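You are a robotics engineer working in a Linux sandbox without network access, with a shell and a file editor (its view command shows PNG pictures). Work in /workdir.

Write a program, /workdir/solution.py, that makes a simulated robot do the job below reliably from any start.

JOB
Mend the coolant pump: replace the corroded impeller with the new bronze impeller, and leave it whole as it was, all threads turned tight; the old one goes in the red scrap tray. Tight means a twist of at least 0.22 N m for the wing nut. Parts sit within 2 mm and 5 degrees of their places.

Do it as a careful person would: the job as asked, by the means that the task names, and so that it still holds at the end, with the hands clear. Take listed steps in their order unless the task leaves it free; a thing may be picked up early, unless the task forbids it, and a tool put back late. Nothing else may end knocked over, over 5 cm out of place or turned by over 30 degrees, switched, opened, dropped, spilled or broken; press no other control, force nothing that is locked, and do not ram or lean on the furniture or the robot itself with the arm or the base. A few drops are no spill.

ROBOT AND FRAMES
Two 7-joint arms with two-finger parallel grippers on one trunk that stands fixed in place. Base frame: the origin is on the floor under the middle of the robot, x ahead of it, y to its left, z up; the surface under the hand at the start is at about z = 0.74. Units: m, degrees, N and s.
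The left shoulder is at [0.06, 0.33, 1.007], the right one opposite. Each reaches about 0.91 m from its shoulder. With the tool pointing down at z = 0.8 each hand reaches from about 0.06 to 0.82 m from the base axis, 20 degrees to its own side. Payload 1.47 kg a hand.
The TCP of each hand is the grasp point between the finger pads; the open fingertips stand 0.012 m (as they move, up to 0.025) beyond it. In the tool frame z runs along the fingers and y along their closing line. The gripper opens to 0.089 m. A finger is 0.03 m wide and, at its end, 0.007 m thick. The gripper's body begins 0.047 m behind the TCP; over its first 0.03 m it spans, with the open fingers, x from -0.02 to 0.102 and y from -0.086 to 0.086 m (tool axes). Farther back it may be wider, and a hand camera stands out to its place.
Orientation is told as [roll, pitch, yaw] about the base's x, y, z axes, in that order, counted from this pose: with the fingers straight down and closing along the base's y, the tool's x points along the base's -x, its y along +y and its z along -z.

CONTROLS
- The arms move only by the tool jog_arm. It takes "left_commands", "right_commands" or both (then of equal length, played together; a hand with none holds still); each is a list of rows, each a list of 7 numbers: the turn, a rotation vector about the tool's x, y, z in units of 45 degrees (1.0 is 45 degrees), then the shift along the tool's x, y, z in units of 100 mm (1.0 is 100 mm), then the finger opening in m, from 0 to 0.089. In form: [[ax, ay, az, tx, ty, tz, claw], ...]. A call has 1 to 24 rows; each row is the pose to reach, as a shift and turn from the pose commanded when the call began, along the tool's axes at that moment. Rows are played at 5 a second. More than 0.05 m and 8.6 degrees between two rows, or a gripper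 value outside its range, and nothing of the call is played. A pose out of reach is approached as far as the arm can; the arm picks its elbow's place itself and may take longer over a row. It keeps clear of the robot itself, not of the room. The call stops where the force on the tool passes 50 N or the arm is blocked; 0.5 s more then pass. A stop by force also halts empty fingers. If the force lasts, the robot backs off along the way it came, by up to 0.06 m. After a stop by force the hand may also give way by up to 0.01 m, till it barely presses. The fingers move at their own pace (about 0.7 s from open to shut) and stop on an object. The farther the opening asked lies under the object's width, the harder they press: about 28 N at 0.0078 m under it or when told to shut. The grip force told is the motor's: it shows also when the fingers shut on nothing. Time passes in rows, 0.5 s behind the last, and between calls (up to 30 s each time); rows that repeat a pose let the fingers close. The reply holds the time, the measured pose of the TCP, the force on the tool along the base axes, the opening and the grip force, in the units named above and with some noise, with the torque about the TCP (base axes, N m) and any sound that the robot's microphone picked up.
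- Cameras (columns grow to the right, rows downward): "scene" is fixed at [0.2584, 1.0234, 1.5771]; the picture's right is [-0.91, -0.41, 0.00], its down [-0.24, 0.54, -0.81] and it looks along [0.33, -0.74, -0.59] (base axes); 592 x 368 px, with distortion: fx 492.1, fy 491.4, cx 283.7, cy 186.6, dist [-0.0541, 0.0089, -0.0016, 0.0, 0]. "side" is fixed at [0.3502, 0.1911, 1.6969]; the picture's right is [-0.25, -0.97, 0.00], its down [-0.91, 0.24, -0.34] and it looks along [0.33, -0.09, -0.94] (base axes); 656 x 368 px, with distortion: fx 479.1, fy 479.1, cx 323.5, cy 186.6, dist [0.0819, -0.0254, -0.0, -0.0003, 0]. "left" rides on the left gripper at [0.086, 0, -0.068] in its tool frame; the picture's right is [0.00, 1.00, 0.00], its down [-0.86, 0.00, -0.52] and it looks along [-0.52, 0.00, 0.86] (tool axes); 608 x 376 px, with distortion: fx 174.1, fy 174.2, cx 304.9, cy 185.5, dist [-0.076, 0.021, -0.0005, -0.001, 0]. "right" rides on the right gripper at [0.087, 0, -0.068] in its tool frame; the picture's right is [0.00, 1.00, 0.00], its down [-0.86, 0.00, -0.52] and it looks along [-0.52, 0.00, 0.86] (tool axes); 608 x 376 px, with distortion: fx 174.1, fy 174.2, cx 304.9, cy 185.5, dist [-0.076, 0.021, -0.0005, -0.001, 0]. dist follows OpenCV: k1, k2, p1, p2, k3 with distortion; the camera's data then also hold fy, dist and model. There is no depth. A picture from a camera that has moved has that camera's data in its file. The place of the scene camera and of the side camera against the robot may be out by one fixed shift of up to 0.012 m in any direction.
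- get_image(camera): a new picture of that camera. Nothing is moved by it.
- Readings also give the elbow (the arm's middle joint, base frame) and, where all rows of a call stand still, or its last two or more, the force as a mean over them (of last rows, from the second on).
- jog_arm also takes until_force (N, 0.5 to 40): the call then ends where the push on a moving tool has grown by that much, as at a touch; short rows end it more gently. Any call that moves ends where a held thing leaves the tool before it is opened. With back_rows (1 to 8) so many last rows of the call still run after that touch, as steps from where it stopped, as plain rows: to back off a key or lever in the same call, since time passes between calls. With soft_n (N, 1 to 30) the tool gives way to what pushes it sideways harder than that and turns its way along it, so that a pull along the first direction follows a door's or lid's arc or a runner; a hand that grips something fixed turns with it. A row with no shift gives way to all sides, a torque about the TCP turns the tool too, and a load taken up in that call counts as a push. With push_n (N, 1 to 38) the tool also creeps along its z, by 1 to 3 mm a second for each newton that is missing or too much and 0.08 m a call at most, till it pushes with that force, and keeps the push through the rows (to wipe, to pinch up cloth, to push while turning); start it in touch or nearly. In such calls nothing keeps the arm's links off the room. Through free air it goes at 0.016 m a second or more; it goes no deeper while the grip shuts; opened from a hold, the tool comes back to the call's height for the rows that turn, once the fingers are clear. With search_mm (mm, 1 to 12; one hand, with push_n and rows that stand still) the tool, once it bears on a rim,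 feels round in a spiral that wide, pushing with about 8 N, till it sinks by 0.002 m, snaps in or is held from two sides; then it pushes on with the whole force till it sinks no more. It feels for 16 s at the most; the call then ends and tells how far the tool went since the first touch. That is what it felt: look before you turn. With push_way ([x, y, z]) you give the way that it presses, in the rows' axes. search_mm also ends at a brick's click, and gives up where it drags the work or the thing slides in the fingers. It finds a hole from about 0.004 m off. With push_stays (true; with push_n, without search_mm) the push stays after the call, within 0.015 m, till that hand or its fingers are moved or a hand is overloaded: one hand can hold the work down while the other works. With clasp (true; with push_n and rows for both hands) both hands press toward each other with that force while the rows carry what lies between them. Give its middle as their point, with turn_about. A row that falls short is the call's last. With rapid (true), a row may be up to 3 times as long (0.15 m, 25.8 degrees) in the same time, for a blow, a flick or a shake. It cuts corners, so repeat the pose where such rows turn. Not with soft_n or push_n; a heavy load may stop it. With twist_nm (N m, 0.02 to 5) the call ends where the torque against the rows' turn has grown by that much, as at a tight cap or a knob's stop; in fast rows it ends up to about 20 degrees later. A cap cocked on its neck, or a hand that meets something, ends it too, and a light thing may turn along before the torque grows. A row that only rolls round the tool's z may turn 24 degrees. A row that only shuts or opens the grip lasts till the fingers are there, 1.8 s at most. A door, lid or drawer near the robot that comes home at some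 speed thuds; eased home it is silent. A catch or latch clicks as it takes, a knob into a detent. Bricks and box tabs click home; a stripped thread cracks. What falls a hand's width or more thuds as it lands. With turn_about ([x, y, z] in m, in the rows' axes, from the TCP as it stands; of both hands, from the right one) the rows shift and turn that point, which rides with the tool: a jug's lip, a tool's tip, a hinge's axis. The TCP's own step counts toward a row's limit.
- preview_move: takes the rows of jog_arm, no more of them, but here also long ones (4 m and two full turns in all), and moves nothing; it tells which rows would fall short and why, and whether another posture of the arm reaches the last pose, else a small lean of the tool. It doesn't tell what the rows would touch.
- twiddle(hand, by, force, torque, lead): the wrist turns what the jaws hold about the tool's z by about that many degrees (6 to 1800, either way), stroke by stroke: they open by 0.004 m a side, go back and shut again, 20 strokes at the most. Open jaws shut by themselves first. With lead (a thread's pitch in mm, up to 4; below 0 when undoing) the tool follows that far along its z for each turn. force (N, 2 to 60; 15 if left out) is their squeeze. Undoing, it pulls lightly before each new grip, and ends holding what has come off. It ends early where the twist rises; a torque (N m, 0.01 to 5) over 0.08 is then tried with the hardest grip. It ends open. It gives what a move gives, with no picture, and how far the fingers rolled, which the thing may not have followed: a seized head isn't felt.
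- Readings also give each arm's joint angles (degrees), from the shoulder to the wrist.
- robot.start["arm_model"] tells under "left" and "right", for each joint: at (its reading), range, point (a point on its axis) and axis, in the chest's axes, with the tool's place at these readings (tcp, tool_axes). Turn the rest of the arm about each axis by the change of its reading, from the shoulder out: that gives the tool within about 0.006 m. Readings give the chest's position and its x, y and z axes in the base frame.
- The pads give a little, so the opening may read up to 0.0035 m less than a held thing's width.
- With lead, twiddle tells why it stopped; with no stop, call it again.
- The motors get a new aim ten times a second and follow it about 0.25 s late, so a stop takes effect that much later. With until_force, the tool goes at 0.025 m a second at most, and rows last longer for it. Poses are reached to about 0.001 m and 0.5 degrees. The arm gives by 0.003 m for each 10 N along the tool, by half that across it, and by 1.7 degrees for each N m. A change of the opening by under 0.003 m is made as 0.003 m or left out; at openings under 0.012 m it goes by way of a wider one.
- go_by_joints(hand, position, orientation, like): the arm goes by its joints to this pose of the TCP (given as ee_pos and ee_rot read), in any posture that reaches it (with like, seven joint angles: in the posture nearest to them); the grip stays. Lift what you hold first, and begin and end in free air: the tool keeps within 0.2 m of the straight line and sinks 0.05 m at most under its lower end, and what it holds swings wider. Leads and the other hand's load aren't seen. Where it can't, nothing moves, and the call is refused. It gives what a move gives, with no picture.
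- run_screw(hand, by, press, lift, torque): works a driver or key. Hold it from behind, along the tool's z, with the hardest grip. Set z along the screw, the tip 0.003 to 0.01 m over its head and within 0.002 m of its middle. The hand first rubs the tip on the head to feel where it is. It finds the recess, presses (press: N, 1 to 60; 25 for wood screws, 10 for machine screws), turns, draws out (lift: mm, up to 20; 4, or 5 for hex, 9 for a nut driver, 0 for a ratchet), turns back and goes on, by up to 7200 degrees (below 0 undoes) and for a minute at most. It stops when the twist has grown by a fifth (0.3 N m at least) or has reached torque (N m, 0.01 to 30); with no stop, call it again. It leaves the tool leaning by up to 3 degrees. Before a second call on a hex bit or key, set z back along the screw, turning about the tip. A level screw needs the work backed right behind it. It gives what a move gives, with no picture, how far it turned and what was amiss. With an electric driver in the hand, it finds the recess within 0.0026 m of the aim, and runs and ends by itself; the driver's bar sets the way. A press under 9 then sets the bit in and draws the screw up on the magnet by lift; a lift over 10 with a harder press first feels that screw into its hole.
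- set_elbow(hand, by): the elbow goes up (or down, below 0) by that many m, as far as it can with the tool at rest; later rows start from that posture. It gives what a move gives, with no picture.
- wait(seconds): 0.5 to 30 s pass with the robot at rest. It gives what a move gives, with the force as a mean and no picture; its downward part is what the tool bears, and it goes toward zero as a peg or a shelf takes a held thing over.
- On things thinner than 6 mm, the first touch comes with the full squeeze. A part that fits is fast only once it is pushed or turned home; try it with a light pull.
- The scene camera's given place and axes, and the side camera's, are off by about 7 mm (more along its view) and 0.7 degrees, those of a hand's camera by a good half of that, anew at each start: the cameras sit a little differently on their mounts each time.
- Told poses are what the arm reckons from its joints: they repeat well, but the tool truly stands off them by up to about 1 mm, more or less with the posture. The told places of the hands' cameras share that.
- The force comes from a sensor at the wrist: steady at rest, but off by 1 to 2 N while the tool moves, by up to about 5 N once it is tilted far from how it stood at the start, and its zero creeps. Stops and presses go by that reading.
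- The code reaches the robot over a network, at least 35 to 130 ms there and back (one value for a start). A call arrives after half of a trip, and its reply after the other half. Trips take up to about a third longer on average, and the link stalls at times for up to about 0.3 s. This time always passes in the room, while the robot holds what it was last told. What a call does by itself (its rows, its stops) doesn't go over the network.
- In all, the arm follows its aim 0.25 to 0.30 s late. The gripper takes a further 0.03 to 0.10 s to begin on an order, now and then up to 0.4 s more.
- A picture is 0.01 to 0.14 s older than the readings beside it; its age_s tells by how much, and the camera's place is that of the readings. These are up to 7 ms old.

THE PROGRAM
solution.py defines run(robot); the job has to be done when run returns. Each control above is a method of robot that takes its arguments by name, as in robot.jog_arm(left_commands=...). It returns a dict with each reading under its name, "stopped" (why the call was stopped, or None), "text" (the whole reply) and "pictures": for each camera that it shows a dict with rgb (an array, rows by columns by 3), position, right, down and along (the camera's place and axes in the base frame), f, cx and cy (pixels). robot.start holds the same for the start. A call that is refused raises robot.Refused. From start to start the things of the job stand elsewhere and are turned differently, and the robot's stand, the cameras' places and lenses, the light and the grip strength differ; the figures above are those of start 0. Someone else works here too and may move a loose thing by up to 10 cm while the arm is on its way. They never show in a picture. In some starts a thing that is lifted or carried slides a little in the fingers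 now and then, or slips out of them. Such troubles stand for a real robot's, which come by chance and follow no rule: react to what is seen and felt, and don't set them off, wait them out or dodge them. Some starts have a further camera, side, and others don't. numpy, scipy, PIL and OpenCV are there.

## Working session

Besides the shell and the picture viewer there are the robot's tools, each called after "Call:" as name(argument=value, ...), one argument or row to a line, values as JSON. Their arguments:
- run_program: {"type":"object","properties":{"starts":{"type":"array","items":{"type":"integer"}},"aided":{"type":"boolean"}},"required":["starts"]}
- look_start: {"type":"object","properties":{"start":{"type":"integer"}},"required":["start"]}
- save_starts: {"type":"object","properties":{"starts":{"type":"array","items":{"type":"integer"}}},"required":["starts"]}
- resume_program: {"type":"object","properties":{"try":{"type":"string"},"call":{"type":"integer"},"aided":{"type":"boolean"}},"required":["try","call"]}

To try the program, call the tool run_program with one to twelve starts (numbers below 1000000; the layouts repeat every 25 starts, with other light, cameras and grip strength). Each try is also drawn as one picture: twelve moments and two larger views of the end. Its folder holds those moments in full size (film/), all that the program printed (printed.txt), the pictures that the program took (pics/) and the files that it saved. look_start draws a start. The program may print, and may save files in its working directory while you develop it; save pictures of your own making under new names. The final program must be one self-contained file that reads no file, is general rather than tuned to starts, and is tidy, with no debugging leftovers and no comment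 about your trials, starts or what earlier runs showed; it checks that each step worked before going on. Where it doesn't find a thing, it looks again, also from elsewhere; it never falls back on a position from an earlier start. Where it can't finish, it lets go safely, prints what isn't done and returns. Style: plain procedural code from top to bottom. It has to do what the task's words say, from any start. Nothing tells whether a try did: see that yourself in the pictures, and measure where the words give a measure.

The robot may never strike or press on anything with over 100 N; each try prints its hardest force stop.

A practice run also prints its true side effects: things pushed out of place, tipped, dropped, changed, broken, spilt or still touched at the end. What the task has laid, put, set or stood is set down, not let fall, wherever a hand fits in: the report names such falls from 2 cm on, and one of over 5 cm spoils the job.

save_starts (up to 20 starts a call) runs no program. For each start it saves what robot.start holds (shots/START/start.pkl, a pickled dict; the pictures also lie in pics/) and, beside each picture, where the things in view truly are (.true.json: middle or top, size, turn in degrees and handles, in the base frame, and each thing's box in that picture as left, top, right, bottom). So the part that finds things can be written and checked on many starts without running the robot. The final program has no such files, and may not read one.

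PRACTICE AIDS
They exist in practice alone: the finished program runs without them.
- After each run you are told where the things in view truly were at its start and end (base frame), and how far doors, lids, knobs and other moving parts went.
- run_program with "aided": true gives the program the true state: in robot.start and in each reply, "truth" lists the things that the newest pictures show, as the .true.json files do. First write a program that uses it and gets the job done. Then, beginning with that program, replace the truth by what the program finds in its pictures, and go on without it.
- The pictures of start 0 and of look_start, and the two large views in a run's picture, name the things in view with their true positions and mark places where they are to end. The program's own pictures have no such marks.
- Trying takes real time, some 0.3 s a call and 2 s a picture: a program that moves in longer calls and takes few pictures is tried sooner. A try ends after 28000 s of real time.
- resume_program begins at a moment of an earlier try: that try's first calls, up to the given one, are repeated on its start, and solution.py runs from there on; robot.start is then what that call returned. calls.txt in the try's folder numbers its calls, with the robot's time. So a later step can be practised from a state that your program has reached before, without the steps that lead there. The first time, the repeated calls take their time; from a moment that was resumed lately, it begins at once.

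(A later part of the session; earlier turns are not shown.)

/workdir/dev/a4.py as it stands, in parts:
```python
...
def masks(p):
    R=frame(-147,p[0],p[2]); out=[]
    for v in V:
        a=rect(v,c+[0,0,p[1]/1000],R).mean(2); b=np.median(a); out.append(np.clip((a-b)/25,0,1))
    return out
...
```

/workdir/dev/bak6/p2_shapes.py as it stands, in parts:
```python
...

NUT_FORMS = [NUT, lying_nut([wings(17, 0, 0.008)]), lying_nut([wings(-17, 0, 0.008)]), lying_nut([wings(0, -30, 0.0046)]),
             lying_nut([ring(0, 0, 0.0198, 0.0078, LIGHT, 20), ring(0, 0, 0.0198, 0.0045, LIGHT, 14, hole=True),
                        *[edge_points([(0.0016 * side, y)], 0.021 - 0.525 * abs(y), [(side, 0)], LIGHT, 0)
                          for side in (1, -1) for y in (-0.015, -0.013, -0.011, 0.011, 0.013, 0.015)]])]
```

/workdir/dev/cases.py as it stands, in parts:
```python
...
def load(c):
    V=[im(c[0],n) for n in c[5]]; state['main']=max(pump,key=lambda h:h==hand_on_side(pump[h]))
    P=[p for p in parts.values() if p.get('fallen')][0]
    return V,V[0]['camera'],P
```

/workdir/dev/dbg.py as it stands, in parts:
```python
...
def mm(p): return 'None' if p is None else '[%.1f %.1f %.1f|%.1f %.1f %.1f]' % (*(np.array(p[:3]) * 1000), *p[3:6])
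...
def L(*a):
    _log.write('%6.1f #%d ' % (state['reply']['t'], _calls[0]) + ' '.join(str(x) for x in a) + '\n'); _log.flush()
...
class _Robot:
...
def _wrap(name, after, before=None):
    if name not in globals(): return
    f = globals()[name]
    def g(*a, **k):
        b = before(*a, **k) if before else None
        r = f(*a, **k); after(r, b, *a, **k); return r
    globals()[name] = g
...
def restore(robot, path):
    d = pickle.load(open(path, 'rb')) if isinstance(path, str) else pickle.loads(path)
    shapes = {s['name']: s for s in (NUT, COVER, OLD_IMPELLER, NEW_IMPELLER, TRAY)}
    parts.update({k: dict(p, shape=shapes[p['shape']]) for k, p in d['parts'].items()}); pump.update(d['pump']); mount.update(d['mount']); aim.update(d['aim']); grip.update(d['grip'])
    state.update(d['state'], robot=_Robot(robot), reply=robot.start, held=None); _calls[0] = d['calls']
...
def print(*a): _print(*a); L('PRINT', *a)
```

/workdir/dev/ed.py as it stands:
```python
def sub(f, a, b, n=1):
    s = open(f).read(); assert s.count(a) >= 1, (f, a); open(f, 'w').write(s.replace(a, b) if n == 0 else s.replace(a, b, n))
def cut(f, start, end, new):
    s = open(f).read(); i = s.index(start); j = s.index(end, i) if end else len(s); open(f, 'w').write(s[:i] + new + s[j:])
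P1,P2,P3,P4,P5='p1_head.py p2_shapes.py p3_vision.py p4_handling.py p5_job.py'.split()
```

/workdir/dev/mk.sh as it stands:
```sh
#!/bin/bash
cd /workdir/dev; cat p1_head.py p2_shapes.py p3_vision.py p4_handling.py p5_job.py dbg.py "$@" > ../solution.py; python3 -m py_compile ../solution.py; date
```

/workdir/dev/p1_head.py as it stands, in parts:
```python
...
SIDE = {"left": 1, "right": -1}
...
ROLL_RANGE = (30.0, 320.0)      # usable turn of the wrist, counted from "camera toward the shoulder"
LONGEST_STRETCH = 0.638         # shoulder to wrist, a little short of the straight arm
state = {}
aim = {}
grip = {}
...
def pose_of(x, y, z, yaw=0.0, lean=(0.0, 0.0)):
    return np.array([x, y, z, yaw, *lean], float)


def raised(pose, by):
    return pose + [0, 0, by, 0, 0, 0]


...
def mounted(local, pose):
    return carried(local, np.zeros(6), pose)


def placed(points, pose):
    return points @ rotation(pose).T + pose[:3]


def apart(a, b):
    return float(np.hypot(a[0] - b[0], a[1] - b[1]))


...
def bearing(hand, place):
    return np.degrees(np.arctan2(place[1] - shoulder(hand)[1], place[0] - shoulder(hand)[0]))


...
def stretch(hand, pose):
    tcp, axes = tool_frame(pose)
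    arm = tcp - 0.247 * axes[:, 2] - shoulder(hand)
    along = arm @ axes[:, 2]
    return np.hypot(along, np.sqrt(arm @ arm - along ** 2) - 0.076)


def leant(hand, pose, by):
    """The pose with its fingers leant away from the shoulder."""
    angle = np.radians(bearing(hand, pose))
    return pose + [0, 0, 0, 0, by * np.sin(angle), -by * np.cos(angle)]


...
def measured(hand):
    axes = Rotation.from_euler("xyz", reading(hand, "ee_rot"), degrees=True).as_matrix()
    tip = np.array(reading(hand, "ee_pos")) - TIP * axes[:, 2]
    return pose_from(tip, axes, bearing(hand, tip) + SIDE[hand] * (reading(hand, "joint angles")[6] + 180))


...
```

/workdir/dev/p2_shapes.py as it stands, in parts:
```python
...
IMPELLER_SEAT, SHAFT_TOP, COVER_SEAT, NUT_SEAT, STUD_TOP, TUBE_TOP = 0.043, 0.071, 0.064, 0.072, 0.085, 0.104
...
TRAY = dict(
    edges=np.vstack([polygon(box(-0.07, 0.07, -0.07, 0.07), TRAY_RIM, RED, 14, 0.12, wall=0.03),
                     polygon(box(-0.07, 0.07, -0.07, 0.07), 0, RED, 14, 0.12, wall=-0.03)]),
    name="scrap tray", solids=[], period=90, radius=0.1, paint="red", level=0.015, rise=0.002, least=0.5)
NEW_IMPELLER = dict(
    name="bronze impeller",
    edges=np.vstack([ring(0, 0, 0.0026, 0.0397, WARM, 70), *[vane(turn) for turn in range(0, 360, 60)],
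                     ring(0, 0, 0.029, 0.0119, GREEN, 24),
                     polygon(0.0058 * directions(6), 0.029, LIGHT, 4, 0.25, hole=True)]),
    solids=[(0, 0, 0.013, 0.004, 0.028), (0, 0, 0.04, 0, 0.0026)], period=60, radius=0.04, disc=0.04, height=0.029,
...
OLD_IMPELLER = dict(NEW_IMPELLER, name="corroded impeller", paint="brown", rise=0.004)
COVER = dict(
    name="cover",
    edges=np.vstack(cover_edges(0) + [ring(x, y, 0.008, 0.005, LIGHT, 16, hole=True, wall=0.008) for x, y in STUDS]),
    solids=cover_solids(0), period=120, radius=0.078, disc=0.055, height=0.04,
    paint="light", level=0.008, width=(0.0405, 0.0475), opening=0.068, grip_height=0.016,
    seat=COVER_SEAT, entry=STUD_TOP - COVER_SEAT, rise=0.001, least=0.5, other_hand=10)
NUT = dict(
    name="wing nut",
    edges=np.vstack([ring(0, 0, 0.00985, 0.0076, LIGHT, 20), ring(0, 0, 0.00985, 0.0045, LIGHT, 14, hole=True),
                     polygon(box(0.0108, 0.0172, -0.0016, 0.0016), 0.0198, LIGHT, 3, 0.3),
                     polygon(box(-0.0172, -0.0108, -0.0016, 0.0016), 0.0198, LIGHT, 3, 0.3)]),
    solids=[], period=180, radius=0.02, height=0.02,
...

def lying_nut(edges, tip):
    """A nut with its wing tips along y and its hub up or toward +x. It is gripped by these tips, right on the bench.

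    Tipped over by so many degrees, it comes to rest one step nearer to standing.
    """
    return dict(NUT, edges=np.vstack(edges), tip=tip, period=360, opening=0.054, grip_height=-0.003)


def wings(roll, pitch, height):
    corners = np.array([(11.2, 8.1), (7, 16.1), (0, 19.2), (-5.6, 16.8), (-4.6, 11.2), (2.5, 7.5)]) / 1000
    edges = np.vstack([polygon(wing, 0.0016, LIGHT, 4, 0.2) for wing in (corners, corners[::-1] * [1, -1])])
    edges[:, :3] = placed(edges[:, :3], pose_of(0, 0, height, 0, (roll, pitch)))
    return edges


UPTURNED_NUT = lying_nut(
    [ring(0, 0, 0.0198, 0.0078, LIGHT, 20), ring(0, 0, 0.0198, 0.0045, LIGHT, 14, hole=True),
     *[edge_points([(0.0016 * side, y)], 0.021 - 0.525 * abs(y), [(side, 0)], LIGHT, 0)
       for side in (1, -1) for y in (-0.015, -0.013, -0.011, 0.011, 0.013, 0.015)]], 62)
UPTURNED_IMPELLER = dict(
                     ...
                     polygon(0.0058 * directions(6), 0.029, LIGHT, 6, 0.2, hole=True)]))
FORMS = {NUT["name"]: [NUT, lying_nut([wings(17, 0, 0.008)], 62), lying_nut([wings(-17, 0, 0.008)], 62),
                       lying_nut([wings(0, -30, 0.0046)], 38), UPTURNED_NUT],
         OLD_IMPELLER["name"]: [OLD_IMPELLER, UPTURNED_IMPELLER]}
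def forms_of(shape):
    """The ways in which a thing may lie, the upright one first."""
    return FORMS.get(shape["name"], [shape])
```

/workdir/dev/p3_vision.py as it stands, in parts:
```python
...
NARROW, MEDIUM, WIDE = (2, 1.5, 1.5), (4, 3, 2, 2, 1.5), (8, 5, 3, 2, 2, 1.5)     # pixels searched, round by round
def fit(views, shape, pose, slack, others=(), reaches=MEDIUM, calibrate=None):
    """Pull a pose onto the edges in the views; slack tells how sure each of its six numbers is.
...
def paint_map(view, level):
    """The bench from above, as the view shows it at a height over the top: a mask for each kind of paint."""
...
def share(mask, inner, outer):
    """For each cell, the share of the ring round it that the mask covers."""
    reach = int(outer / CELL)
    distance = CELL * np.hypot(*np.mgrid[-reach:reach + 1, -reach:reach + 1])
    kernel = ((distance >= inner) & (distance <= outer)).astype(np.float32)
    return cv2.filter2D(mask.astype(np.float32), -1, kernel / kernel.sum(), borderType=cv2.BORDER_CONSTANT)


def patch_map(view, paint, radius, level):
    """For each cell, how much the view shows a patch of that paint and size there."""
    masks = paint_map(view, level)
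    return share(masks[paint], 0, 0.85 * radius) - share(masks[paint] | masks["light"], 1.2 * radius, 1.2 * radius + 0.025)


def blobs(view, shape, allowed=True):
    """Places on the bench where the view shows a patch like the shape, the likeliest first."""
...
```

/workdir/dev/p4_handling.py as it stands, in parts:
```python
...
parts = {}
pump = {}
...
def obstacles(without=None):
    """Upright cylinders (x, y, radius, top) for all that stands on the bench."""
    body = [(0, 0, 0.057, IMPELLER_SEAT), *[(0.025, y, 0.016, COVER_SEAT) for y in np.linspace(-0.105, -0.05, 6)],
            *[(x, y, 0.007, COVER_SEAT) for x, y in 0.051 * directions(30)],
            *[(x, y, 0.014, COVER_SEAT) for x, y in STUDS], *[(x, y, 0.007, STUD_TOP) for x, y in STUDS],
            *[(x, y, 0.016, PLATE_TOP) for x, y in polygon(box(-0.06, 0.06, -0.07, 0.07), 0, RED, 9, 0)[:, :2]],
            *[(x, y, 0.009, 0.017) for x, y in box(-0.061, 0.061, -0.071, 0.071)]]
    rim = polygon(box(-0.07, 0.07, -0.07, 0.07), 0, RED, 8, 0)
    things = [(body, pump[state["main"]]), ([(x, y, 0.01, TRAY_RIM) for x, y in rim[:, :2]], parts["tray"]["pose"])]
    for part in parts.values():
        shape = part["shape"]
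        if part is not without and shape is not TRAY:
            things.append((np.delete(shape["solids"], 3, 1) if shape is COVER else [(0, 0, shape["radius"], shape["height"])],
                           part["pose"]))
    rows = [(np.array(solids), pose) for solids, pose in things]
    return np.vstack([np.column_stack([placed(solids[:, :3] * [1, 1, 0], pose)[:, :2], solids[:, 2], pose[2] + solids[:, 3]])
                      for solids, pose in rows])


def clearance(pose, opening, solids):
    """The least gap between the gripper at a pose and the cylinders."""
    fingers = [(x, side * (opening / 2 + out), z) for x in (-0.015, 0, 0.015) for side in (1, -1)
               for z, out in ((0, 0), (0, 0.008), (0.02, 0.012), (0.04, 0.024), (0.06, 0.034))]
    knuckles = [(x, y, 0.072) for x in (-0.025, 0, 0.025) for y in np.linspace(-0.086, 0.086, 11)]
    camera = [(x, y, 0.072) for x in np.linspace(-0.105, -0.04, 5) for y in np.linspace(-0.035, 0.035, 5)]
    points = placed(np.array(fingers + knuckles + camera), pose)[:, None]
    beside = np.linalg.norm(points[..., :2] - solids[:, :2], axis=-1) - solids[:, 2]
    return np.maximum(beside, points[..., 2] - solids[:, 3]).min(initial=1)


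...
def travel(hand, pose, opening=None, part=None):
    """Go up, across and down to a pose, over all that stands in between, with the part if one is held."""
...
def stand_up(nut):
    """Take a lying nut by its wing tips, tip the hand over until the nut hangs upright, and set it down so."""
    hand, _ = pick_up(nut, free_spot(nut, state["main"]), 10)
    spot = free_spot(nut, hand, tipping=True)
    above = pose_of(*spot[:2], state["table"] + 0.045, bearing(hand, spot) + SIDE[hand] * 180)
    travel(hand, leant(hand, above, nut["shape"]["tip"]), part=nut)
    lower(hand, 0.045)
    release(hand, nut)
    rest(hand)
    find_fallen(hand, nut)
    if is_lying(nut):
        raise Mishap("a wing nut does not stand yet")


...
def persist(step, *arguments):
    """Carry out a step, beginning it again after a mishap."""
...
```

```bash
cd /workdir/dev; python3 - <<'EOF'
exec(open('ed.py').read())
sub(P2, '''    Tipped over by so many degrees, it comes to rest one step nearer to standing.
''', '''    Tipped over by tip (degrees about x and y), it comes to rest one step nearer to standing.
''')
sub(P2, "def lying_nut(edges, tip):", "def lying_nut(edges, tip=(0, 62)):")
sub(P2, "0.011, 0.013, 0.015)]], 62)", "0.011, 0.013, 0.015)]])")
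sub(P2, '''[NUT, lying_nut([wings(17, 0, 0.008)], 62), lying_nut([wings(-17, 0, 0.008)], 62),
                       lying_nut([wings(0, -30, 0.0046)], 38), UPTURNED_NUT],''', '''[NUT, lying_nut([wings(17, 0, 0.008)]), lying_nut([wings(-17, 0, 0.008)]),
                       lying_nut([wings(0, -30, 0.0046)], (20, 35)), UPTURNED_NUT],''')
sub(P4, '''    travel(hand, leant(hand, above, nut["shape"]["tip"]), part=nut)''', '''    travel(hand, mounted(pose_of(0, 0, 0, 0, nut["shape"]["tip"]), above), part=nut)''')
EOF
ls ../runs/038_start9/*.pkl | grep st_; cat > e24.py <<'EOF'
def nuts_true(): return [(t['centre'], t['yaw'], t['tilt']) for t in state.get('truth', []) if t['name'] == 'wing nut' and t['centre'][2] < 0.8]
_wrap('stand_up', lambda *a: L('STOOD', nuts_true()), lambda nut: L('STANDING', mm(nut['pose']), [k for k, f in enumerate(forms_of(NUT)) if f is nut['shape']], nuts_true()))
_wrap('set_fingers', lambda r, b, hand, o: L('   TRUE', nuts_true()))
_wrap('lower', lambda r, b, hand, *a, **k: L('   TRUE', nuts_true()))
def run(robot):
    restore(robot, '/workdir/runs/038_start9/st_117.pkl')
    S = pickle.load(open('/workdir/shots/9/start.pkl', 'rb'))
    class R(_Robot):
        def __getattr__(s, k): return S if k == 'start' else _Robot.__getattr__(s, k)
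    state['robot'] = R(robot)
    state['truth'] = robot.start.get('truth') or []
    for h in SIDE: aim[h] = measured(h); grip[h] = 0.046
    state['stopped'] = set(SIDE)
    parts[1].update(shape=forms_of(NUT)[3], pose=pose_of(0.438, -0.0435, state['table'], 134.4), loose=True, fallen='left')
    try: persist(lambda: None)
    except Trouble as e: L('TROUBLE', e)
EOF
./mk.sh e24.py; sed -n 222,228p ../runs/038_start9/calls.txt; python3 - <<'EOF'
import sys; sys.path.insert(0,'/workdir/dev')
exec(''.join(open('/workdir/dev/'+f).read() for f in 'p1_head.py p2_shapes.py'.split()))
for hand in SIDE:
    spot=pose_of(0.45,0.0,0.74); above = pose_of(*spot[:2], 0.785, bearing(hand, spot) + SIDE[hand] * 180)
    print(leant(hand, above, 62), mounted(pose_of(0,0,0,0,(0,62)),above), mounted(pose_of(0,0,0,0,(20,35)),above))
EOF
```

```text
../runs/038_start9/st_103.pkl
../runs/038_start9/st_117.pkl
../runs/038_start9/st_30.pkl
../runs/038_start9/st_68.pkl
../runs/038_start9/st_84.pkl
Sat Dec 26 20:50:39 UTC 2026
222 459.9 s jog_arm
223 460.0 s get_image
224 461.9 s jog_arm
225 462.8 s jog_arm
226 462.9 s get_image
227 469.5 s jog_arm
228 472.4 s jog_arm
[  0.45         0.           0.785      139.76364169 -40.04841897
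 -47.32994969] [  0.45         0.           0.785      139.76364169 -40.04841897
 -47.32994969] [  0.45         0.           0.785      139.76364169 -37.87570416
 -13.79967516]
[   0.45          0.            0.785      -139.76364169   40.04841897
  -47.32994969] [   0.45          0.            0.785      -139.76364169   40.04841897
  -47.32994969] [   0.45          0.            0.785      -139.76364169    7.34025274
  -39.63736482]
```

Call:
resume_program(
  try="038_start9",
  call=212,
  aided=true,
)

```text
start 9: the program ran to its end; ended at 598 s after 93 calls; force stops 0; side effects: none; picture: runs/039_start9/film.png
truly, at the start (base frame, m): bronze impeller middle [0.59, 0.204, 0.754], turned -75.0 degrees; pump cover middle [0.621, 0.03, 0.824], turned -90.0 degrees; wing nut middle [0.676, 0.03, 0.822], turned -90.0 degrees; wing nut middle [0.577, 0.087, 0.822], turned -90.0 degrees; wing nut middle [0.577, -0.027, 0.822], turned -90.0 degrees; corroded impeller middle [0.61, 0.03, 0.797], turned -90.0 degrees; scrap top [0.651, -0.287, 0.744], turned -79.0 degrees; red scrap tray middle [0.651, -0.287, 0.755], turned -79.0 degrees
truly, at the end (base frame, m): bronze impeller middle [0.59, 0.204, 0.754], turned -75.0 degrees; pump cover middle [0.621, 0.03, 0.824], turned -90.0 degrees; wing nut middle [0.676, 0.03, 0.822], turned -90.0 degrees; wing nut middle [0.42, -0.024, 0.75], turned -152.0 degrees; wing nut middle [0.577, -0.027, 0.822], turned -90.0 degrees; corroded impeller middle [0.61, 0.03, 0.797], turned -90.0 degrees; scrap top [0.651, -0.287, 0.744], turned -79.0 degrees; red scrap tray middle [0.651, -0.287, 0.755], turned -79.0 degrees
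a wing nut does not stand yet; trying again
```

```bash
cd /workdir/runs; grep -v -E "  fit| look " 039_start9/log.txt | cut -c1-200
```

```text
 440.5 #117 STEP <lambda>
 452.5 #128   FOUND wing nut [437.8 -42.2 740.6|134.6 0.0 0.0] True [([0.436, -0.04, 0.747], -135.0, 120)]
 452.5 #128 STANDING [437.8 -42.2 740.6|134.6 0.0 0.0] [3] [([0.436, -0.04, 0.747], -135.0, 120)]
 452.5 #128   plan wing nut [437.8 -42.2 740.6|134.6 0.0 0.0] ('left', '[437.8 -42.2 737.6|134.6 0.0 0.0]', '[464.0 4.0 737.2|-5.4 0.0 0.0]') cpu 0.0
 466.4 #134   fingers 0.000 l [438.4 -42.9 739.5|134.6 -0.1 -0.1] F [-0.4, -0.3, 3.7] T [0.0, 0.0, 0.0] o 0.0388 27.8
 466.4 #134    TRUE [([0.436, -0.04, 0.747], -136.0, 120)]
 479.7 #141   lower True sank 29.5 l [432.3 -36.3 755.6|135.6 -38.9 -10.8] F [-0.3, 0.1, 1.0] T [-0.01, -0.05, 0.01] o 0.0388 27.0
 479.7 #141    TRUE [([0.428, -0.03, 0.759], -141.0, 84)]
 480.8 #142   fingers 0.054 l [432.5 -36.8 756.4|135.4 -38.9 -10.8] F [0.1, -1.1, 2.3] T [-0.02, -0.05, -0.03] o 0.0532 0.1
 480.8 #142    TRUE [([0.436, -0.037, 0.748], -114.0, 90)]
 481.9 #143   released wing nut [431.6 -35.2 756.0|135.5 -38.7 -10.7] [([0.436, -0.037, 0.748], -114.0, 90)]
 498.7 #156   FOUND wing nut [439.7 -38.8 740.5|155.8 0.0 0.0] True [([0.436, -0.037, 0.748], -114.0, 90)]
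 498.7 #156 PRINT a wing nut does not stand yet; trying again
 498.7 #156 RECOVER [0.0796, 0.0884] [('bronze impeller', [0.59, 0.204, 0.754], 0), ('pump cover', [0.621, 0.03, 0.824], 0), ('wing nut', [0.676, 0.03, 0.822], 0), ('wing nut', [0.436, -0.037, 0.748],
 505.5 #157   fingers 0.089 l [431.7 -35.7 803.5|245.4 -0.1 -0.2] F [-0.1, 0.1, 0.0] T [-0.03, -0.03, 0.0] o 0.0884 0.2
 505.5 #157    TRUE [([0.436, -0.037, 0.748], -114.0, 90)]
 523.0 #171   FOUND wing nut [440.0 -39.9 739.9|155.4 0.0 0.0] True [([0.436, -0.037, 0.748], -114.0, 90)]
 523.0 #171 STANDING [440.0 -39.9 739.9|155.4 0.0 0.0] [1] [([0.436, -0.037, 0.748], -114.0, 90)]
 523.0 #171   plan wing nut [440.0 -39.9 739.9|155.4 0.0 0.0] ('left', '[440.0 -39.9 736.9|155.4 0.0 0.0]', '[464.0 4.0 737.2|-4.6 0.0 0.0]') cpu 0.0
 544.0 #179   fingers 0.000 l [440.6 -39.9 739.5|155.6 -0.0 -0.1] F [-1.9, 1.0, 6.2] T [0.0, -0.03, 0.0] o 0.0381 27.8
 544.0 #179    TRUE [([0.436, -0.038, 0.748], -115.0, 90)]
 561.3 #186   lower True sank 32.1 l [432.4 -36.2 753.1|135.3 -43.6 -44.1] F [-0.3, 0.0, 0.4] T [0.0, -0.08, 0.02] o 0.0381 28.0
 561.3 #186    TRUE [([0.425, -0.03, 0.752], -151.0, 28)]
 562.3 #187   fingers 0.054 l [432.3 -36.2 753.1|135.3 -43.6 -44.1] F [-0.3, 0.0, -0.2] T [-0.01, -0.06, 0.03] o 0.0544 0.1
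 562.3 #187    TRUE [([0.42, -0.024, 0.75], -152.0, 0)]
 563.3 #188   released wing nut [431.9 -35.8 752.8|135.2 -43.6 -44.0] [([0.42, -0.024, 0.75], -152.0, 0)]
 598.1 #210   FOUND wing nut [419.9 -23.6 740.2|207.8 0.0 0.0] True [([0.42, -0.024, 0.75], -152.0, 0)]
 598.1 #210 STOOD [([0.42, -0.024, 0.75], -152.0, 0)]
```

```bash
cd /workdir/dev; mkdir -p bak7; cp p?_*.py bak7/; cat p1_head.py p2_shapes.py p3_vision.py p4_handling.py p5_job.py > /tmp/f.py; awk 'length>120{print FILENAME":"FNR": "length": "$0}' p?_*.py; python3 - <<'EOF'
import ast,re
s=open('/tmp/f.py').read(); t=ast.parse(s)
names=set()
for n in t.body:
    if isinstance(n,(ast.FunctionDef,ast.ClassDef)): names.add(n.name)
    elif isinstance(n,ast.Assign):
        for x in ast.walk(n):
            if isinstance(x,ast.Name) and isinstance(x.ctx,ast.Store): names.add(x.id)
loads=[x.id for x in ast.walk(t) if isinstance(x,ast.Name) and isinstance(x.ctx,ast.Load)]
print('unused top', [n for n in names if n not in loads])
for f in ast.walk(t):
    if isinstance(f,ast.FunctionDef):
        st={x.id for x in ast.walk(f) if isinstance(x,ast.Name) and isinstance(x.ctx,ast.Store)}|{a.arg for a in f.args.args}
        ld={x.id for x in ast.walk(f) if isinstance(x,ast.Name) and isinstance(x.ctx,ast.Load)}
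        u=st-ld-{'_'}
        if u: print(f.name,u)
keys=set(re.findall(r'\b(\w+)=', ''.join(open('p2_shapes.py').read().split('CLOSED_PUMP = dict')[1:])))
print([k for k in keys if f'"{k}"' not in s])
EOF
```

```text
p3_vision.py:190: 123:     return share(masks[paint], 0, 0.85 * radius) - share(masks[paint] | masks["light"], 1.2 * radius, 1.2 * radius + 0.025)
p3_vision.py:205: 121:     scores = [allowed * sum(patch_map(view, shape["paint"], shape["disc"], level) for view in views) for level in levels]
p4_handling.py:36: 126:             things.append((np.delete(shape["solids"], 3, 1) if shape is COVER else [(0, 0, shape["radius"], shape["height"])],
p4_handling.py:39: 125:     return np.vstack([np.column_stack([placed(solids[:, :3] * [1, 1, 0], pose)[:, :2], solids[:, 2], pose[2] + solids[:, 3]])
p4_handling.py:145: 121:         places += [place for place in blobs(view, shape, allowed) if min(apart(place, other) for other in places) > 0.01]
p4_handling.py:190: 124:     pose, agreement = max((fit(views, shape, guess, [0.0004, 0.0004, 0.002, 5, 1, 1], others, NARROW) for guess in guesses),
p4_handling.py:205: 121:             guesses = [(form, pose_of(*last[:2], state["table"] + level, last[3])) for form in forms for level in levels]
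p4_handling.py:236: 126:         if not ROLL_RANGE[0] - 0.5 <= roll <= ROLL_RANGE[1] + 0.5 or stretch(hand, raised(tool_pose, lift)) > LONGEST_STRETCH:
p4_handling.py:238: 123:         gap = clearance(tool_pose, shape["opening"], solids[(solids[:, 3] > foot + 0.003) | (solids[:, 3] < foot - 0.015)])
p5_job.py:42: 121:     """Turn a straddled nut (anticlockwise above 0), stroke by stroke, and let go. Tells whether the twist stopped it."""
p5_job.py:198: 121:         nut = parts[number] = dict(shape=NUT, axis=stud, pose=mounted(pose_of(*stud, NUT_SEAT), pump[main]), loose=False)
unused top ['run']
['wall', 'hole']
```

```bash
cd /workdir/dev; python3 - <<'EOF'
exec(open('ed.py').read())
sub(P3, '''    masks = paint_map(view, level)
    return share(masks[paint], 0, 0.85 * radius) - share(masks[paint] | masks["light"], 1.2 * radius, 1.2 * radius + 0.025)
''', '''    masks, outside = paint_map(view, level), 1.2 * radius
    return share(masks[paint], 0, 0.85 * radius) - share(masks[paint] | masks["light"], outside, outside + 0.025)
''')
sub(P3, '''    scores = [allowed * sum(patch_map(view, shape["paint"], shape["disc"], level) for view in views) for level in levels]
''', '''    scores = [allowed * sum(patch_map(view, shape["paint"], shape["disc"], level) for view in views)
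              for level in levels]
''')
cut(P4, '''    for part in parts.values():
        shape = part["shape"]
        if part is not without and shape is not TRAY:''', '''

def clearance''', '''    for part in parts.values():
        shape = part["shape"]
        if part is not without and shape is not TRAY:
            whole = [(0, 0, shape["radius"], shape["height"])]
            things.append((np.delete(shape["solids"], 3, 1) if shape is COVER else whole, part["pose"]))
    return np.array([(*placed(np.array([x, y, 0]), pose)[:2], radius, pose[2] + top)
                     for solids, pose in things for x, y, radius, top in solids])
''')
sub(P4, '''        places += [place for place in blobs(view, shape, allowed) if min(apart(place, other) for other in places) > 0.01]
''', '''        places += [place for place in blobs(view, shape, allowed) if all(apart(place, known) > 0.01 for known in places)]
''')
sub(P4, '''        places += [place for place in blobs(view, shape, allowed) if all(apart(place, known) > 0.01 for known in places)]
''', '''        places += [new for new in blobs(view, shape, allowed) if all(apart(new, known) > 0.01 for known in places)]
''')
sub(P4, '''    pose, agreement = max((fit(views, shape, guess, [0.0004, 0.0004, 0.002, 5, 1, 1], others, NARROW) for guess in guesses),
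                          key=lambda result: result[1])
''', '''    fits = [fit(views, shape, guess, [0.0004, 0.0004, 0.002, 5, 1, 1], others, NARROW) for guess in guesses]
    pose, agreement = max(fits, key=lambda result: result[1])
''')
sub(P4, '''            guesses = [(form, pose_of(*last[:2], state["table"] + level, last[3])) for form in forms for level in levels]
''', '''            guesses = [(form, pose_of(*last[:2], state["table"] + level, last[3]))
                       for form in forms for level in levels]
''')
sub(P4, '''        if not ROLL_RANGE[0] - 0.5 <= roll <= ROLL_RANGE[1] + 0.5 or stretch(hand, raised(tool_pose, lift)) > LONGEST_STRETCH:
            return np.inf
        gap = clearance(tool_pose, shape["opening"], solids[(solids[:, 3] > foot + 0.003) | (solids[:, 3] < foot - 0.015)])
''', '''        if not ROLL_RANGE[0] - 0.5 <= roll <= ROLL_RANGE[1] + 0.5:
            return np.inf
        if stretch(hand, raised(tool_pose, lift)) > LONGEST_STRETCH:
            return np.inf
        footing = np.abs(solids[:, 3] - foot + 0.006) <= 0.009
        gap = clearance(tool_pose, shape["opening"], solids[~footing])
''')
sub(P5, '''    """Turn a straddled nut (anticlockwise above 0), stroke by stroke, and let go. Tells whether the twist stopped it."""
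''', '''    """Turn a straddled nut (anticlockwise above 0) in strokes, and let go. Tells whether the twist stopped it."""
''')
sub(P5, '''        nut = parts[number] = dict(shape=NUT, axis=stud, pose=mounted(pose_of(*stud, NUT_SEAT), pump[main]), loose=False)
''', '''        seat = mounted(pose_of(*stud, NUT_SEAT), pump[main])
        nut = parts[number] = dict(shape=NUT, axis=stud, pose=seat, loose=False)
''')
EOF
awk 'length>120{print FILENAME":"FNR": "length": "$0}' p?_*.py
python3 - <<'EOF'
import pickle, time, numpy as np
def load(d):
    g={}
    exec(''.join(open(d+f).read() for f in 'p1_head.py p2_shapes.py p3_vision.py p4_handling.py p5_job.py'.split()), g)
    D=pickle.load(open('/workdir/runs/031_start107/st_163.pkl','rb'))
    shapes={g[k]['name']:g[k] for k in 'NUT COVER OLD_IMPELLER NEW_IMPELLER TRAY'.split()}
    g['parts'].update({k:dict(p,shape=shapes[p['shape']]) for k,p in D['parts'].items()}); g['pump'].update(D['pump']); g['state'].update(D['state'])
    return g
a=load('/workdir/dev/bak7/'); b=load('/workdir/dev/')
for g in (a,b):
    t=time.process_time(); o=g['obstacles'](); print(time.process_time()-t, o.shape)
print(np.abs(a['obstacles']()-b['obstacles']()).max())
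for k in (0,1,2,'cover','old','new'):
    r=[g['plan_grip'](g['parts'][k], g['seat_of'](g['state']['main'], g['parts'][k]), 10) for g in (a,b)]
    print(k, r[0][0], r[1][0], np.abs(r[0][1]-r[1][1]).max(), np.abs(r[0][2]-r[1][2]).max())
EOF
```

```text
0.0009957189999999505 (125, 4)
0.0029086489999999854 (125, 4)
1.1102230246251565e-16
0 left left 0.0 0.0
1 left left 0.0 0.0
2 left left 0.0 0.0
cover left left 0.0 0.0
old left left 0.0 0.0Traceback (most recent call last):
  File "<stdin>", line 15, in <module>
TypeError: 'NoneType' object is not subscriptable
```

```bash
cd /workdir/dev; ./mk.sh; cp p?_*.py bak7/
```

```text
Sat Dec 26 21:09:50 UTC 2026
```

Call:
run_program(
  starts=[112,113,114,115,116,117,118,119,120,121,122,123],
)

```text
start 112: the program ran to its end; ended at 982 s after 477 calls; force stops 0; side effects: none; picture: runs/040_start112/film.png
truly, at the start (base frame, m): bronze impeller middle [0.816, 0.27, 0.754], turned -81.0 degrees; pump cover middle [0.671, 0.08, 0.824], turned -90.0 degrees; wing nut middle [0.726, 0.08, 0.822], turned -90.0 degrees; wing nut middle [0.627, 0.137, 0.822], turned -90.0 degrees; wing nut middle [0.627, 0.023, 0.822], turned -90.0 degrees; corroded impeller middle [0.66, 0.08, 0.797], turned -90.0 degrees; scrap top [0.556, -0.115, 0.744], turned -61.0 degrees; red scrap tray middle [0.556, -0.115, 0.755], turned -61.0 degrees
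truly, at the end (base frame, m): bronze impeller middle [0.66, 0.08, 0.797], turned 150.0 degrees; pump cover middle [0.672, 0.08, 0.824], turned -90.0 degrees; wing nut middle [0.726, 0.08, 0.822], turned 154.0 degrees; wing nut middle [0.627, 0.137, 0.822], turned 82.0 degrees; wing nut middle [0.627, 0.023, 0.822], turned 173.0 degrees; corroded impeller middle [0.558, -0.114, 0.758], turned -111.0 degrees; scrap top [0.556, -0.115, 0.744], turned -61.0 degrees
the wing nut slipped out of the fingers; trying again
The pump is mended.

start 113: the program ran to its end; ended at 912 s after 448 calls; force stops 0; side effects: none; picture: runs/040_start113/film.png
truly, at the start (base frame, m): bronze impeller middle [0.63, 0.234, 0.754], turned 111.0 degrees; pump cover middle [0.621, 0.03, 0.824], turned -90.0 degrees; wing nut middle [0.676, 0.03, 0.822], turned -90.0 degrees; wing nut middle [0.577, 0.087, 0.822], turned -90.0 degrees; wing nut middle [0.577, -0.027, 0.822], turned -90.0 degrees; corroded impeller middle [0.61, 0.03, 0.797], turned -90.0 degrees; scrap top [0.508, -0.192, 0.744], turned -84.0 degrees; red scrap tray middle [0.508, -0.192, 0.755], turned -84.0 degrees
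truly, at the end (base frame, m): bronze impeller middle [0.61, 0.03, 0.797], turned 91.0 degrees; pump cover middle [0.621, 0.03, 0.824], turned -90.0 degrees; wing nut middle [0.676, 0.03, 0.822], turned 154.0 degrees; wing nut middle [0.577, 0.087, 0.822], turned 87.0 degrees; wing nut middle [0.577, -0.027, 0.822], turned 173.0 degrees; corroded impeller middle [0.512, -0.192, 0.758], turned -123.0 degrees; scrap top [0.508, -0.192, 0.744], turned -84.0 degrees; red scrap tray middle [0.508, -0.192, 0.755], turned -84.0 degrees
The pump is mended.

start 114: the program ran to its end; ended at 951 s after 455 calls; force stops 0; side effects: none; picture: runs/040_start114/film.png
truly, at the start (base frame, m): bronze impeller middle [0.763, 0.211, 0.754], turned 147.0 degrees; pump cover middle [0.671, 0.03, 0.824], turned -90.0 degrees; wing nut middle [0.726, 0.03, 0.822], turned -90.0 degrees; wing nut middle [0.627, 0.087, 0.822], turned -90.0 degrees; wing nut middle [0.627, -0.027, 0.822], turned -90.0 degrees; corroded impeller middle [0.66, 0.03, 0.797], turned -90.0 degrees; scrap top [0.61, -0.188, 0.744], turned -83.0 degrees; red scrap tray middle [0.61, -0.188, 0.755], turned -83.0 degrees
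truly, at the end (base frame, m): bronze impeller middle [0.66, 0.03, 0.797], turned 150.0 degrees; pump cover middle [0.672, 0.03, 0.824], turned -90.0 degrees; wing nut middle [0.726, 0.03, 0.822], turned 154.0 degrees; wing nut middle [0.627, 0.087, 0.822], turned 75.0 degrees; wing nut middle [0.627, -0.027, 0.822], turned 171.0 degrees; corroded impeller middle [0.614, -0.189, 0.758], turned -94.0 degrees; scrap top [0.61, -0.188, 0.744], turned -83.0 degrees
The pump is mended.

start 115: the program ran to its end; ended at 986 s after 488 calls; force stops 0; side effects: none; picture: runs/040_start115/film.png
truly, at the start (base frame, m): bronze impeller middle [0.476, 0.366, 0.754], turned -99.0 degrees; pump cover middle [0.621, 0.13, 0.824], turned -90.0 degrees; wing nut middle [0.676, 0.13, 0.822], turned -90.0 degrees; wing nut middle [0.577, 0.187, 0.822], turned -90.0 degrees; wing nut middle [0.577, 0.073, 0.822], turned -90.0 degrees; corroded impeller middle [0.61, 0.13, 0.797], turned -90.0 degrees; scrap top [0.539, -0.156, 0.744], turned -75.0 degrees; red scrap tray middle [0.539, -0.156, 0.755], turned -75.0 degrees
truly, at the end (base frame, m): bronze impeller middle [0.61, 0.13, 0.797], turned 150.0 degrees; pump cover middle [0.621, 0.131, 0.824], turned -90.0 degrees; wing nut middle [0.676, 0.13, 0.822], turned 156.0 degrees; wing nut middle [0.577, 0.187, 0.822], turned 101.0 degrees; wing nut middle [0.577, 0.073, 0.822], turned 176.0 degrees; corroded impeller middle [0.539, -0.156, 0.758], turned -125.0 degrees; scrap top [0.539, -0.156, 0.744], turned -75.0 degrees; red scrap tray middle [0.539, -0.156, 0.755], turned -75.0 degrees
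the cover found no level footing; trying again
The pump is mended.

start 116: the program ran to its end; ended at 962 s after 468 calls; force stops 0; side effects: none; picture: runs/040_start116/film.png
truly, at the start (base frame, m): bronze impeller middle [0.766, 0.278, 0.754], turned 38.0 degrees; pump cover middle [0.622, -0.02, 0.824], turned -90.0 degrees; wing nut middle [0.676, -0.02, 0.822], turned -90.0 degrees; wing nut middle [0.577, 0.037, 0.822], turned -90.0 degrees; wing nut middle [0.577, -0.077, 0.822], turned -90.0 degrees; corroded impeller middle [0.61, -0.02, 0.797], turned -90.0 degrees; scrap top [0.6, -0.287, 0.744], turned -121.0 degrees; red scrap tray middle [0.6, -0.287, 0.755], turned -121.0 degrees
truly, at the end (base frame, m): bronze impeller middle [0.61, -0.02, 0.797], turned 31.0 degrees; pump cover middle [0.622, -0.02, 0.824], turned -90.0 degrees; wing nut middle [0.676, -0.02, 0.822], turned 132.0 degrees; wing nut middle [0.577, 0.037, 0.822], turned -68.0 degrees; wing nut middle [0.577, -0.077, 0.822], turned -146.0 degrees; corroded impeller middle [0.603, -0.289, 0.758], turned -102.0 degrees; scrap top [0.6, -0.287, 0.744], turned -121.0 degrees; red scrap tray middle [0.6, -0.287, 0.755], turned -121.0 degrees
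The pump is mended.

start 117: the program ran to its end; ended at 941 s after 466 calls; force stops 0; side effects: none; picture: runs/040_start117/film.png
truly, at the start (base frame, m): bronze impeller middle [0.596, 0.278, 0.754], turned -94.0 degrees; pump cover middle [0.621, 0.03, 0.824], turned -90.0 degrees; wing nut middle [0.676, 0.03, 0.822], turned -90.0 degrees; wing nut middle [0.577, 0.087, 0.822], turned -90.0 degrees; wing nut middle [0.577, -0.027, 0.822], turned -90.0 degrees; corroded impeller middle [0.61, 0.03, 0.797], turned -90.0 degrees; scrap top [0.527, -0.212, 0.744], turned -117.0 degrees; red scrap tray middle [0.527, -0.212, 0.755], turned -117.0 degrees
truly, at the end (base frame, m): bronze impeller middle [0.61, 0.03, 0.797], turned -90.0 degrees; pump cover middle [0.622, 0.03, 0.824], turned -90.0 degrees; wing nut middle [0.676, 0.03, 0.822], turned 151.0 degrees; wing nut middle [0.577, 0.087, 0.822], turned 75.0 degrees; wing nut middle [0.577, -0.027, 0.822], turned 176.0 degrees; corroded impeller middle [0.531, -0.214, 0.758], turned -127.0 degrees; scrap top [0.527, -0.212, 0.744], turned -117.0 degrees; red scrap tray middle [0.527, -0.212, 0.755], turned -117.0 degrees
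The pump is mended.

start 118: the program ran to its end; ended at 1023 s after 521 calls; force stops 0; side effects: none; picture: runs/040_start118/film.png
truly, at the start (base frame, m): bronze impeller middle [0.516, 0.033, 0.754], turned 150.0 degrees; pump cover middle [0.672, -0.07, 0.824], turned -90.0 degrees; wing nut middle [0.726, -0.07, 0.822], turned -90.0 degrees; wing nut middle [0.627, -0.013, 0.822], turned -90.0 degrees; wing nut middle [0.627, -0.127, 0.822], turned -90.0 degrees; corroded impeller middle [0.66, -0.07, 0.797], turned -90.0 degrees; scrap top [0.683, -0.389, 0.744], turned -76.0 degrees; red scrap tray middle [0.683, -0.389, 0.755], turned -76.0 degrees
truly, at the end (base frame, m): bronze impeller middle [0.66, -0.07, 0.797], turned 150.0 degrees; pump cover middle [0.671, -0.07, 0.824], turned -90.0 degrees; wing nut middle [0.726, -0.07, 0.822], turned 170.0 degrees; wing nut middle [0.627, -0.013, 0.822], turned 116.0 degrees; wing nut middle [0.627, -0.127, 0.822], turned -158.0 degrees; corroded impeller middle [0.683, -0.389, 0.758], turned -106.0 degrees; scrap top [0.683, -0.389, 0.744], turned -76.0 degrees
the wing nut slipped out of the fingers; trying again
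The pump is mended.

start 119: the program ran to its end; ended at 956 s after 458 calls; force stops 0; side effects: none; picture: runs/040_start119/film.png
truly, at the start (base frame, m): bronze impeller middle [0.62, 0.199, 0.754], turned -10.0 degrees; pump cover middle [0.621, 0.03, 0.824], turned -90.0 degrees; wing nut middle [0.676, 0.03, 0.822], turned -90.0 degrees; wing nut middle [0.577, 0.087, 0.822], turned -90.0 degrees; wing nut middle [0.577, -0.027, 0.822], turned -90.0 degrees; corroded impeller middle [0.61, 0.03, 0.797], turned -90.0 degrees; scrap top [0.647, -0.266, 0.744], turned -100.0 degrees; red scrap tray middle [0.647, -0.266, 0.755], turned -100.0 degrees
truly, at the end (base frame, m): bronze impeller middle [0.61, 0.03, 0.797], turned -29.0 degrees; pump cover middle [0.622, 0.03, 0.824], turned -90.0 degrees; wing nut middle [0.676, 0.03, 0.822], turned 153.0 degrees; wing nut middle [0.577, 0.087, 0.822], turned 73.0 degrees; wing nut middle [0.577, -0.027, 0.822], turned 176.0 degrees; corroded impeller middle [0.646, -0.265, 0.758], turned -88.0 degrees; scrap top [0.647, -0.266, 0.744], turned -100.0 degrees
The pump is mended.

start 120: the program ran to its end; ended at 1073 s after 546 calls; force stops 0; side effects: none; picture: runs/040_start120/film.png
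truly, at the start (base frame, m): bronze impeller middle [0.431, 0.208, 0.754], turned -109.0 degrees; pump cover middle [0.621, 0.08, 0.824], turned -90.0 degrees; wing nut middle [0.676, 0.08, 0.822], turned -90.0 degrees; wing nut middle [0.577, 0.137, 0.822], turned -90.0 degrees; wing nut middle [0.577, 0.023, 0.822], turned -90.0 degrees; corroded impeller middle [0.61, 0.08, 0.797], turned -90.0 degrees; scrap top [0.671, -0.222, 0.744], turned -92.0 degrees
truly, at the end (base frame, m): bronze impeller middle [0.61, 0.08, 0.797], turned -90.0 degrees; pump cover middle [0.621, 0.08, 0.824], turned -90.0 degrees; wing nut middle [0.676, 0.08, 0.822], turned -18.0 degrees; wing nut middle [0.577, 0.137, 0.822], turned 97.0 degrees; wing nut middle [0.577, 0.023, 0.822], turned 168.0 degrees; corroded impeller middle [0.673, -0.223, 0.758], turned -94.0 degrees; scrap top [0.671, -0.222, 0.744], turned -92.0 degrees
the wing nut slipped out of the fingers; trying again
the wing nut slipped out of the fingers; trying again
The pump is mended.

start 121: the program ran to its end; ended at 947 s after 456 calls; force stops 0; side effects: none; picture: runs/040_start121/film.png
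truly, at the start (base frame, m): bronze impeller middle [0.474, 0.015, 0.754], turned -19.0 degrees; pump cover middle [0.621, -0.02, 0.824], turned -90.0 degrees; wing nut middle [0.676, -0.02, 0.822], turned -90.0 degrees; wing nut middle [0.577, 0.037, 0.822], turned -90.0 degrees; wing nut middle [0.577, -0.077, 0.822], turned -90.0 degrees; corroded impeller middle [0.61, -0.02, 0.797], turned -90.0 degrees; scrap top [0.61, -0.238, 0.744], turned -55.0 degrees; red scrap tray middle [0.61, -0.238, 0.755], turned -55.0 degrees
truly, at the end (base frame, m): bronze impeller middle [0.61, -0.02, 0.797], turned -32.0 degrees; pump cover middle [0.622, -0.019, 0.824], turned -90.0 degrees; wing nut middle [0.676, -0.02, 0.822], turned 131.0 degrees; wing nut middle [0.577, 0.037, 0.822], turned 114.0 degrees; wing nut middle [0.577, -0.077, 0.822], turned -147.0 degrees; corroded impeller middle [0.611, -0.238, 0.758], turned -95.0 degrees; scrap top [0.61, -0.238, 0.744], turned -55.0 degrees; red scrap tray middle [0.61, -0.238, 0.755], turned -55.0 degrees
The pump is mended.

start 122: the program ran to its end; ended at 949 s after 463 calls; force stops 0; side effects: none; picture: runs/040_start122/film.png
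truly, at the start (base frame, m): bronze impeller middle [0.614, 0.125, 0.754], turned -105.0 degrees; pump cover middle [0.672, -0.07, 0.824], turned -90.0 degrees; wing nut middle [0.726, -0.07, 0.822], turned -90.0 degrees; wing nut middle [0.627, -0.013, 0.822], turned -90.0 degrees; wing nut middle [0.627, -0.127, 0.822], turned -90.0 degrees; corroded impeller middle [0.66, -0.07, 0.797], turned -90.0 degrees; scrap top [0.671, -0.372, 0.744], turned -101.0 degrees
truly, at the end (base frame, m): bronze impeller middle [0.66, -0.07, 0.797], turned -149.0 degrees; pump cover middle [0.672, -0.07, 0.824], turned -90.0 degrees; wing nut middle [0.726, -0.07, 0.822], turned -9.0 degrees; wing nut middle [0.627, -0.013, 0.822], turned 121.0 degrees; wing nut middle [0.627, -0.127, 0.822], turned -153.0 degrees; corroded impeller middle [0.675, -0.372, 0.758], turned -101.0 degrees; scrap top [0.671, -0.372, 0.744], turned -101.0 degrees
The pump is mended.

start 123: the program ran to its end; ended at 1008 s after 506 calls; force stops 0; side effects: none; picture: runs/040_start123/film.png
truly, at the start (base frame, m): bronze impeller middle [0.508, 0.199, 0.754], turned -121.0 degrees; pump cover middle [0.621, 0.08, 0.824], turned -90.0 degrees; wing nut middle [0.676, 0.08, 0.822], turned -90.0 degrees; wing nut middle [0.577, 0.137, 0.822], turned -90.0 degrees; wing nut middle [0.577, 0.023, 0.822], turned -90.0 degrees; corroded impeller middle [0.61, 0.08, 0.797], turned -90.0 degrees; scrap top [0.696, -0.2, 0.744], turned -71.0 degrees; red scrap tray middle [0.696, -0.2, 0.755], turned -71.0 degrees
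truly, at the end (base frame, m): bronze impeller middle [0.61, 0.08, 0.797], turned 149.0 degrees; pump cover middle [0.622, 0.081, 0.824], turned -90.0 degrees; wing nut middle [0.676, 0.08, 0.822], turned 150.0 degrees; wing nut middle [0.577, 0.137, 0.822], turned 86.0 degrees; wing nut middle [0.577, 0.023, 0.822], turned 174.0 degrees; corroded impeller middle [0.697, -0.2, 0.758], turned -95.0 degrees; scrap top [0.696, -0.2, 0.744], turned -71.0 degrees
the cover slipped out of the fingers; trying again
the cover slipped out of the fingers; trying again
The pump is mended.
```

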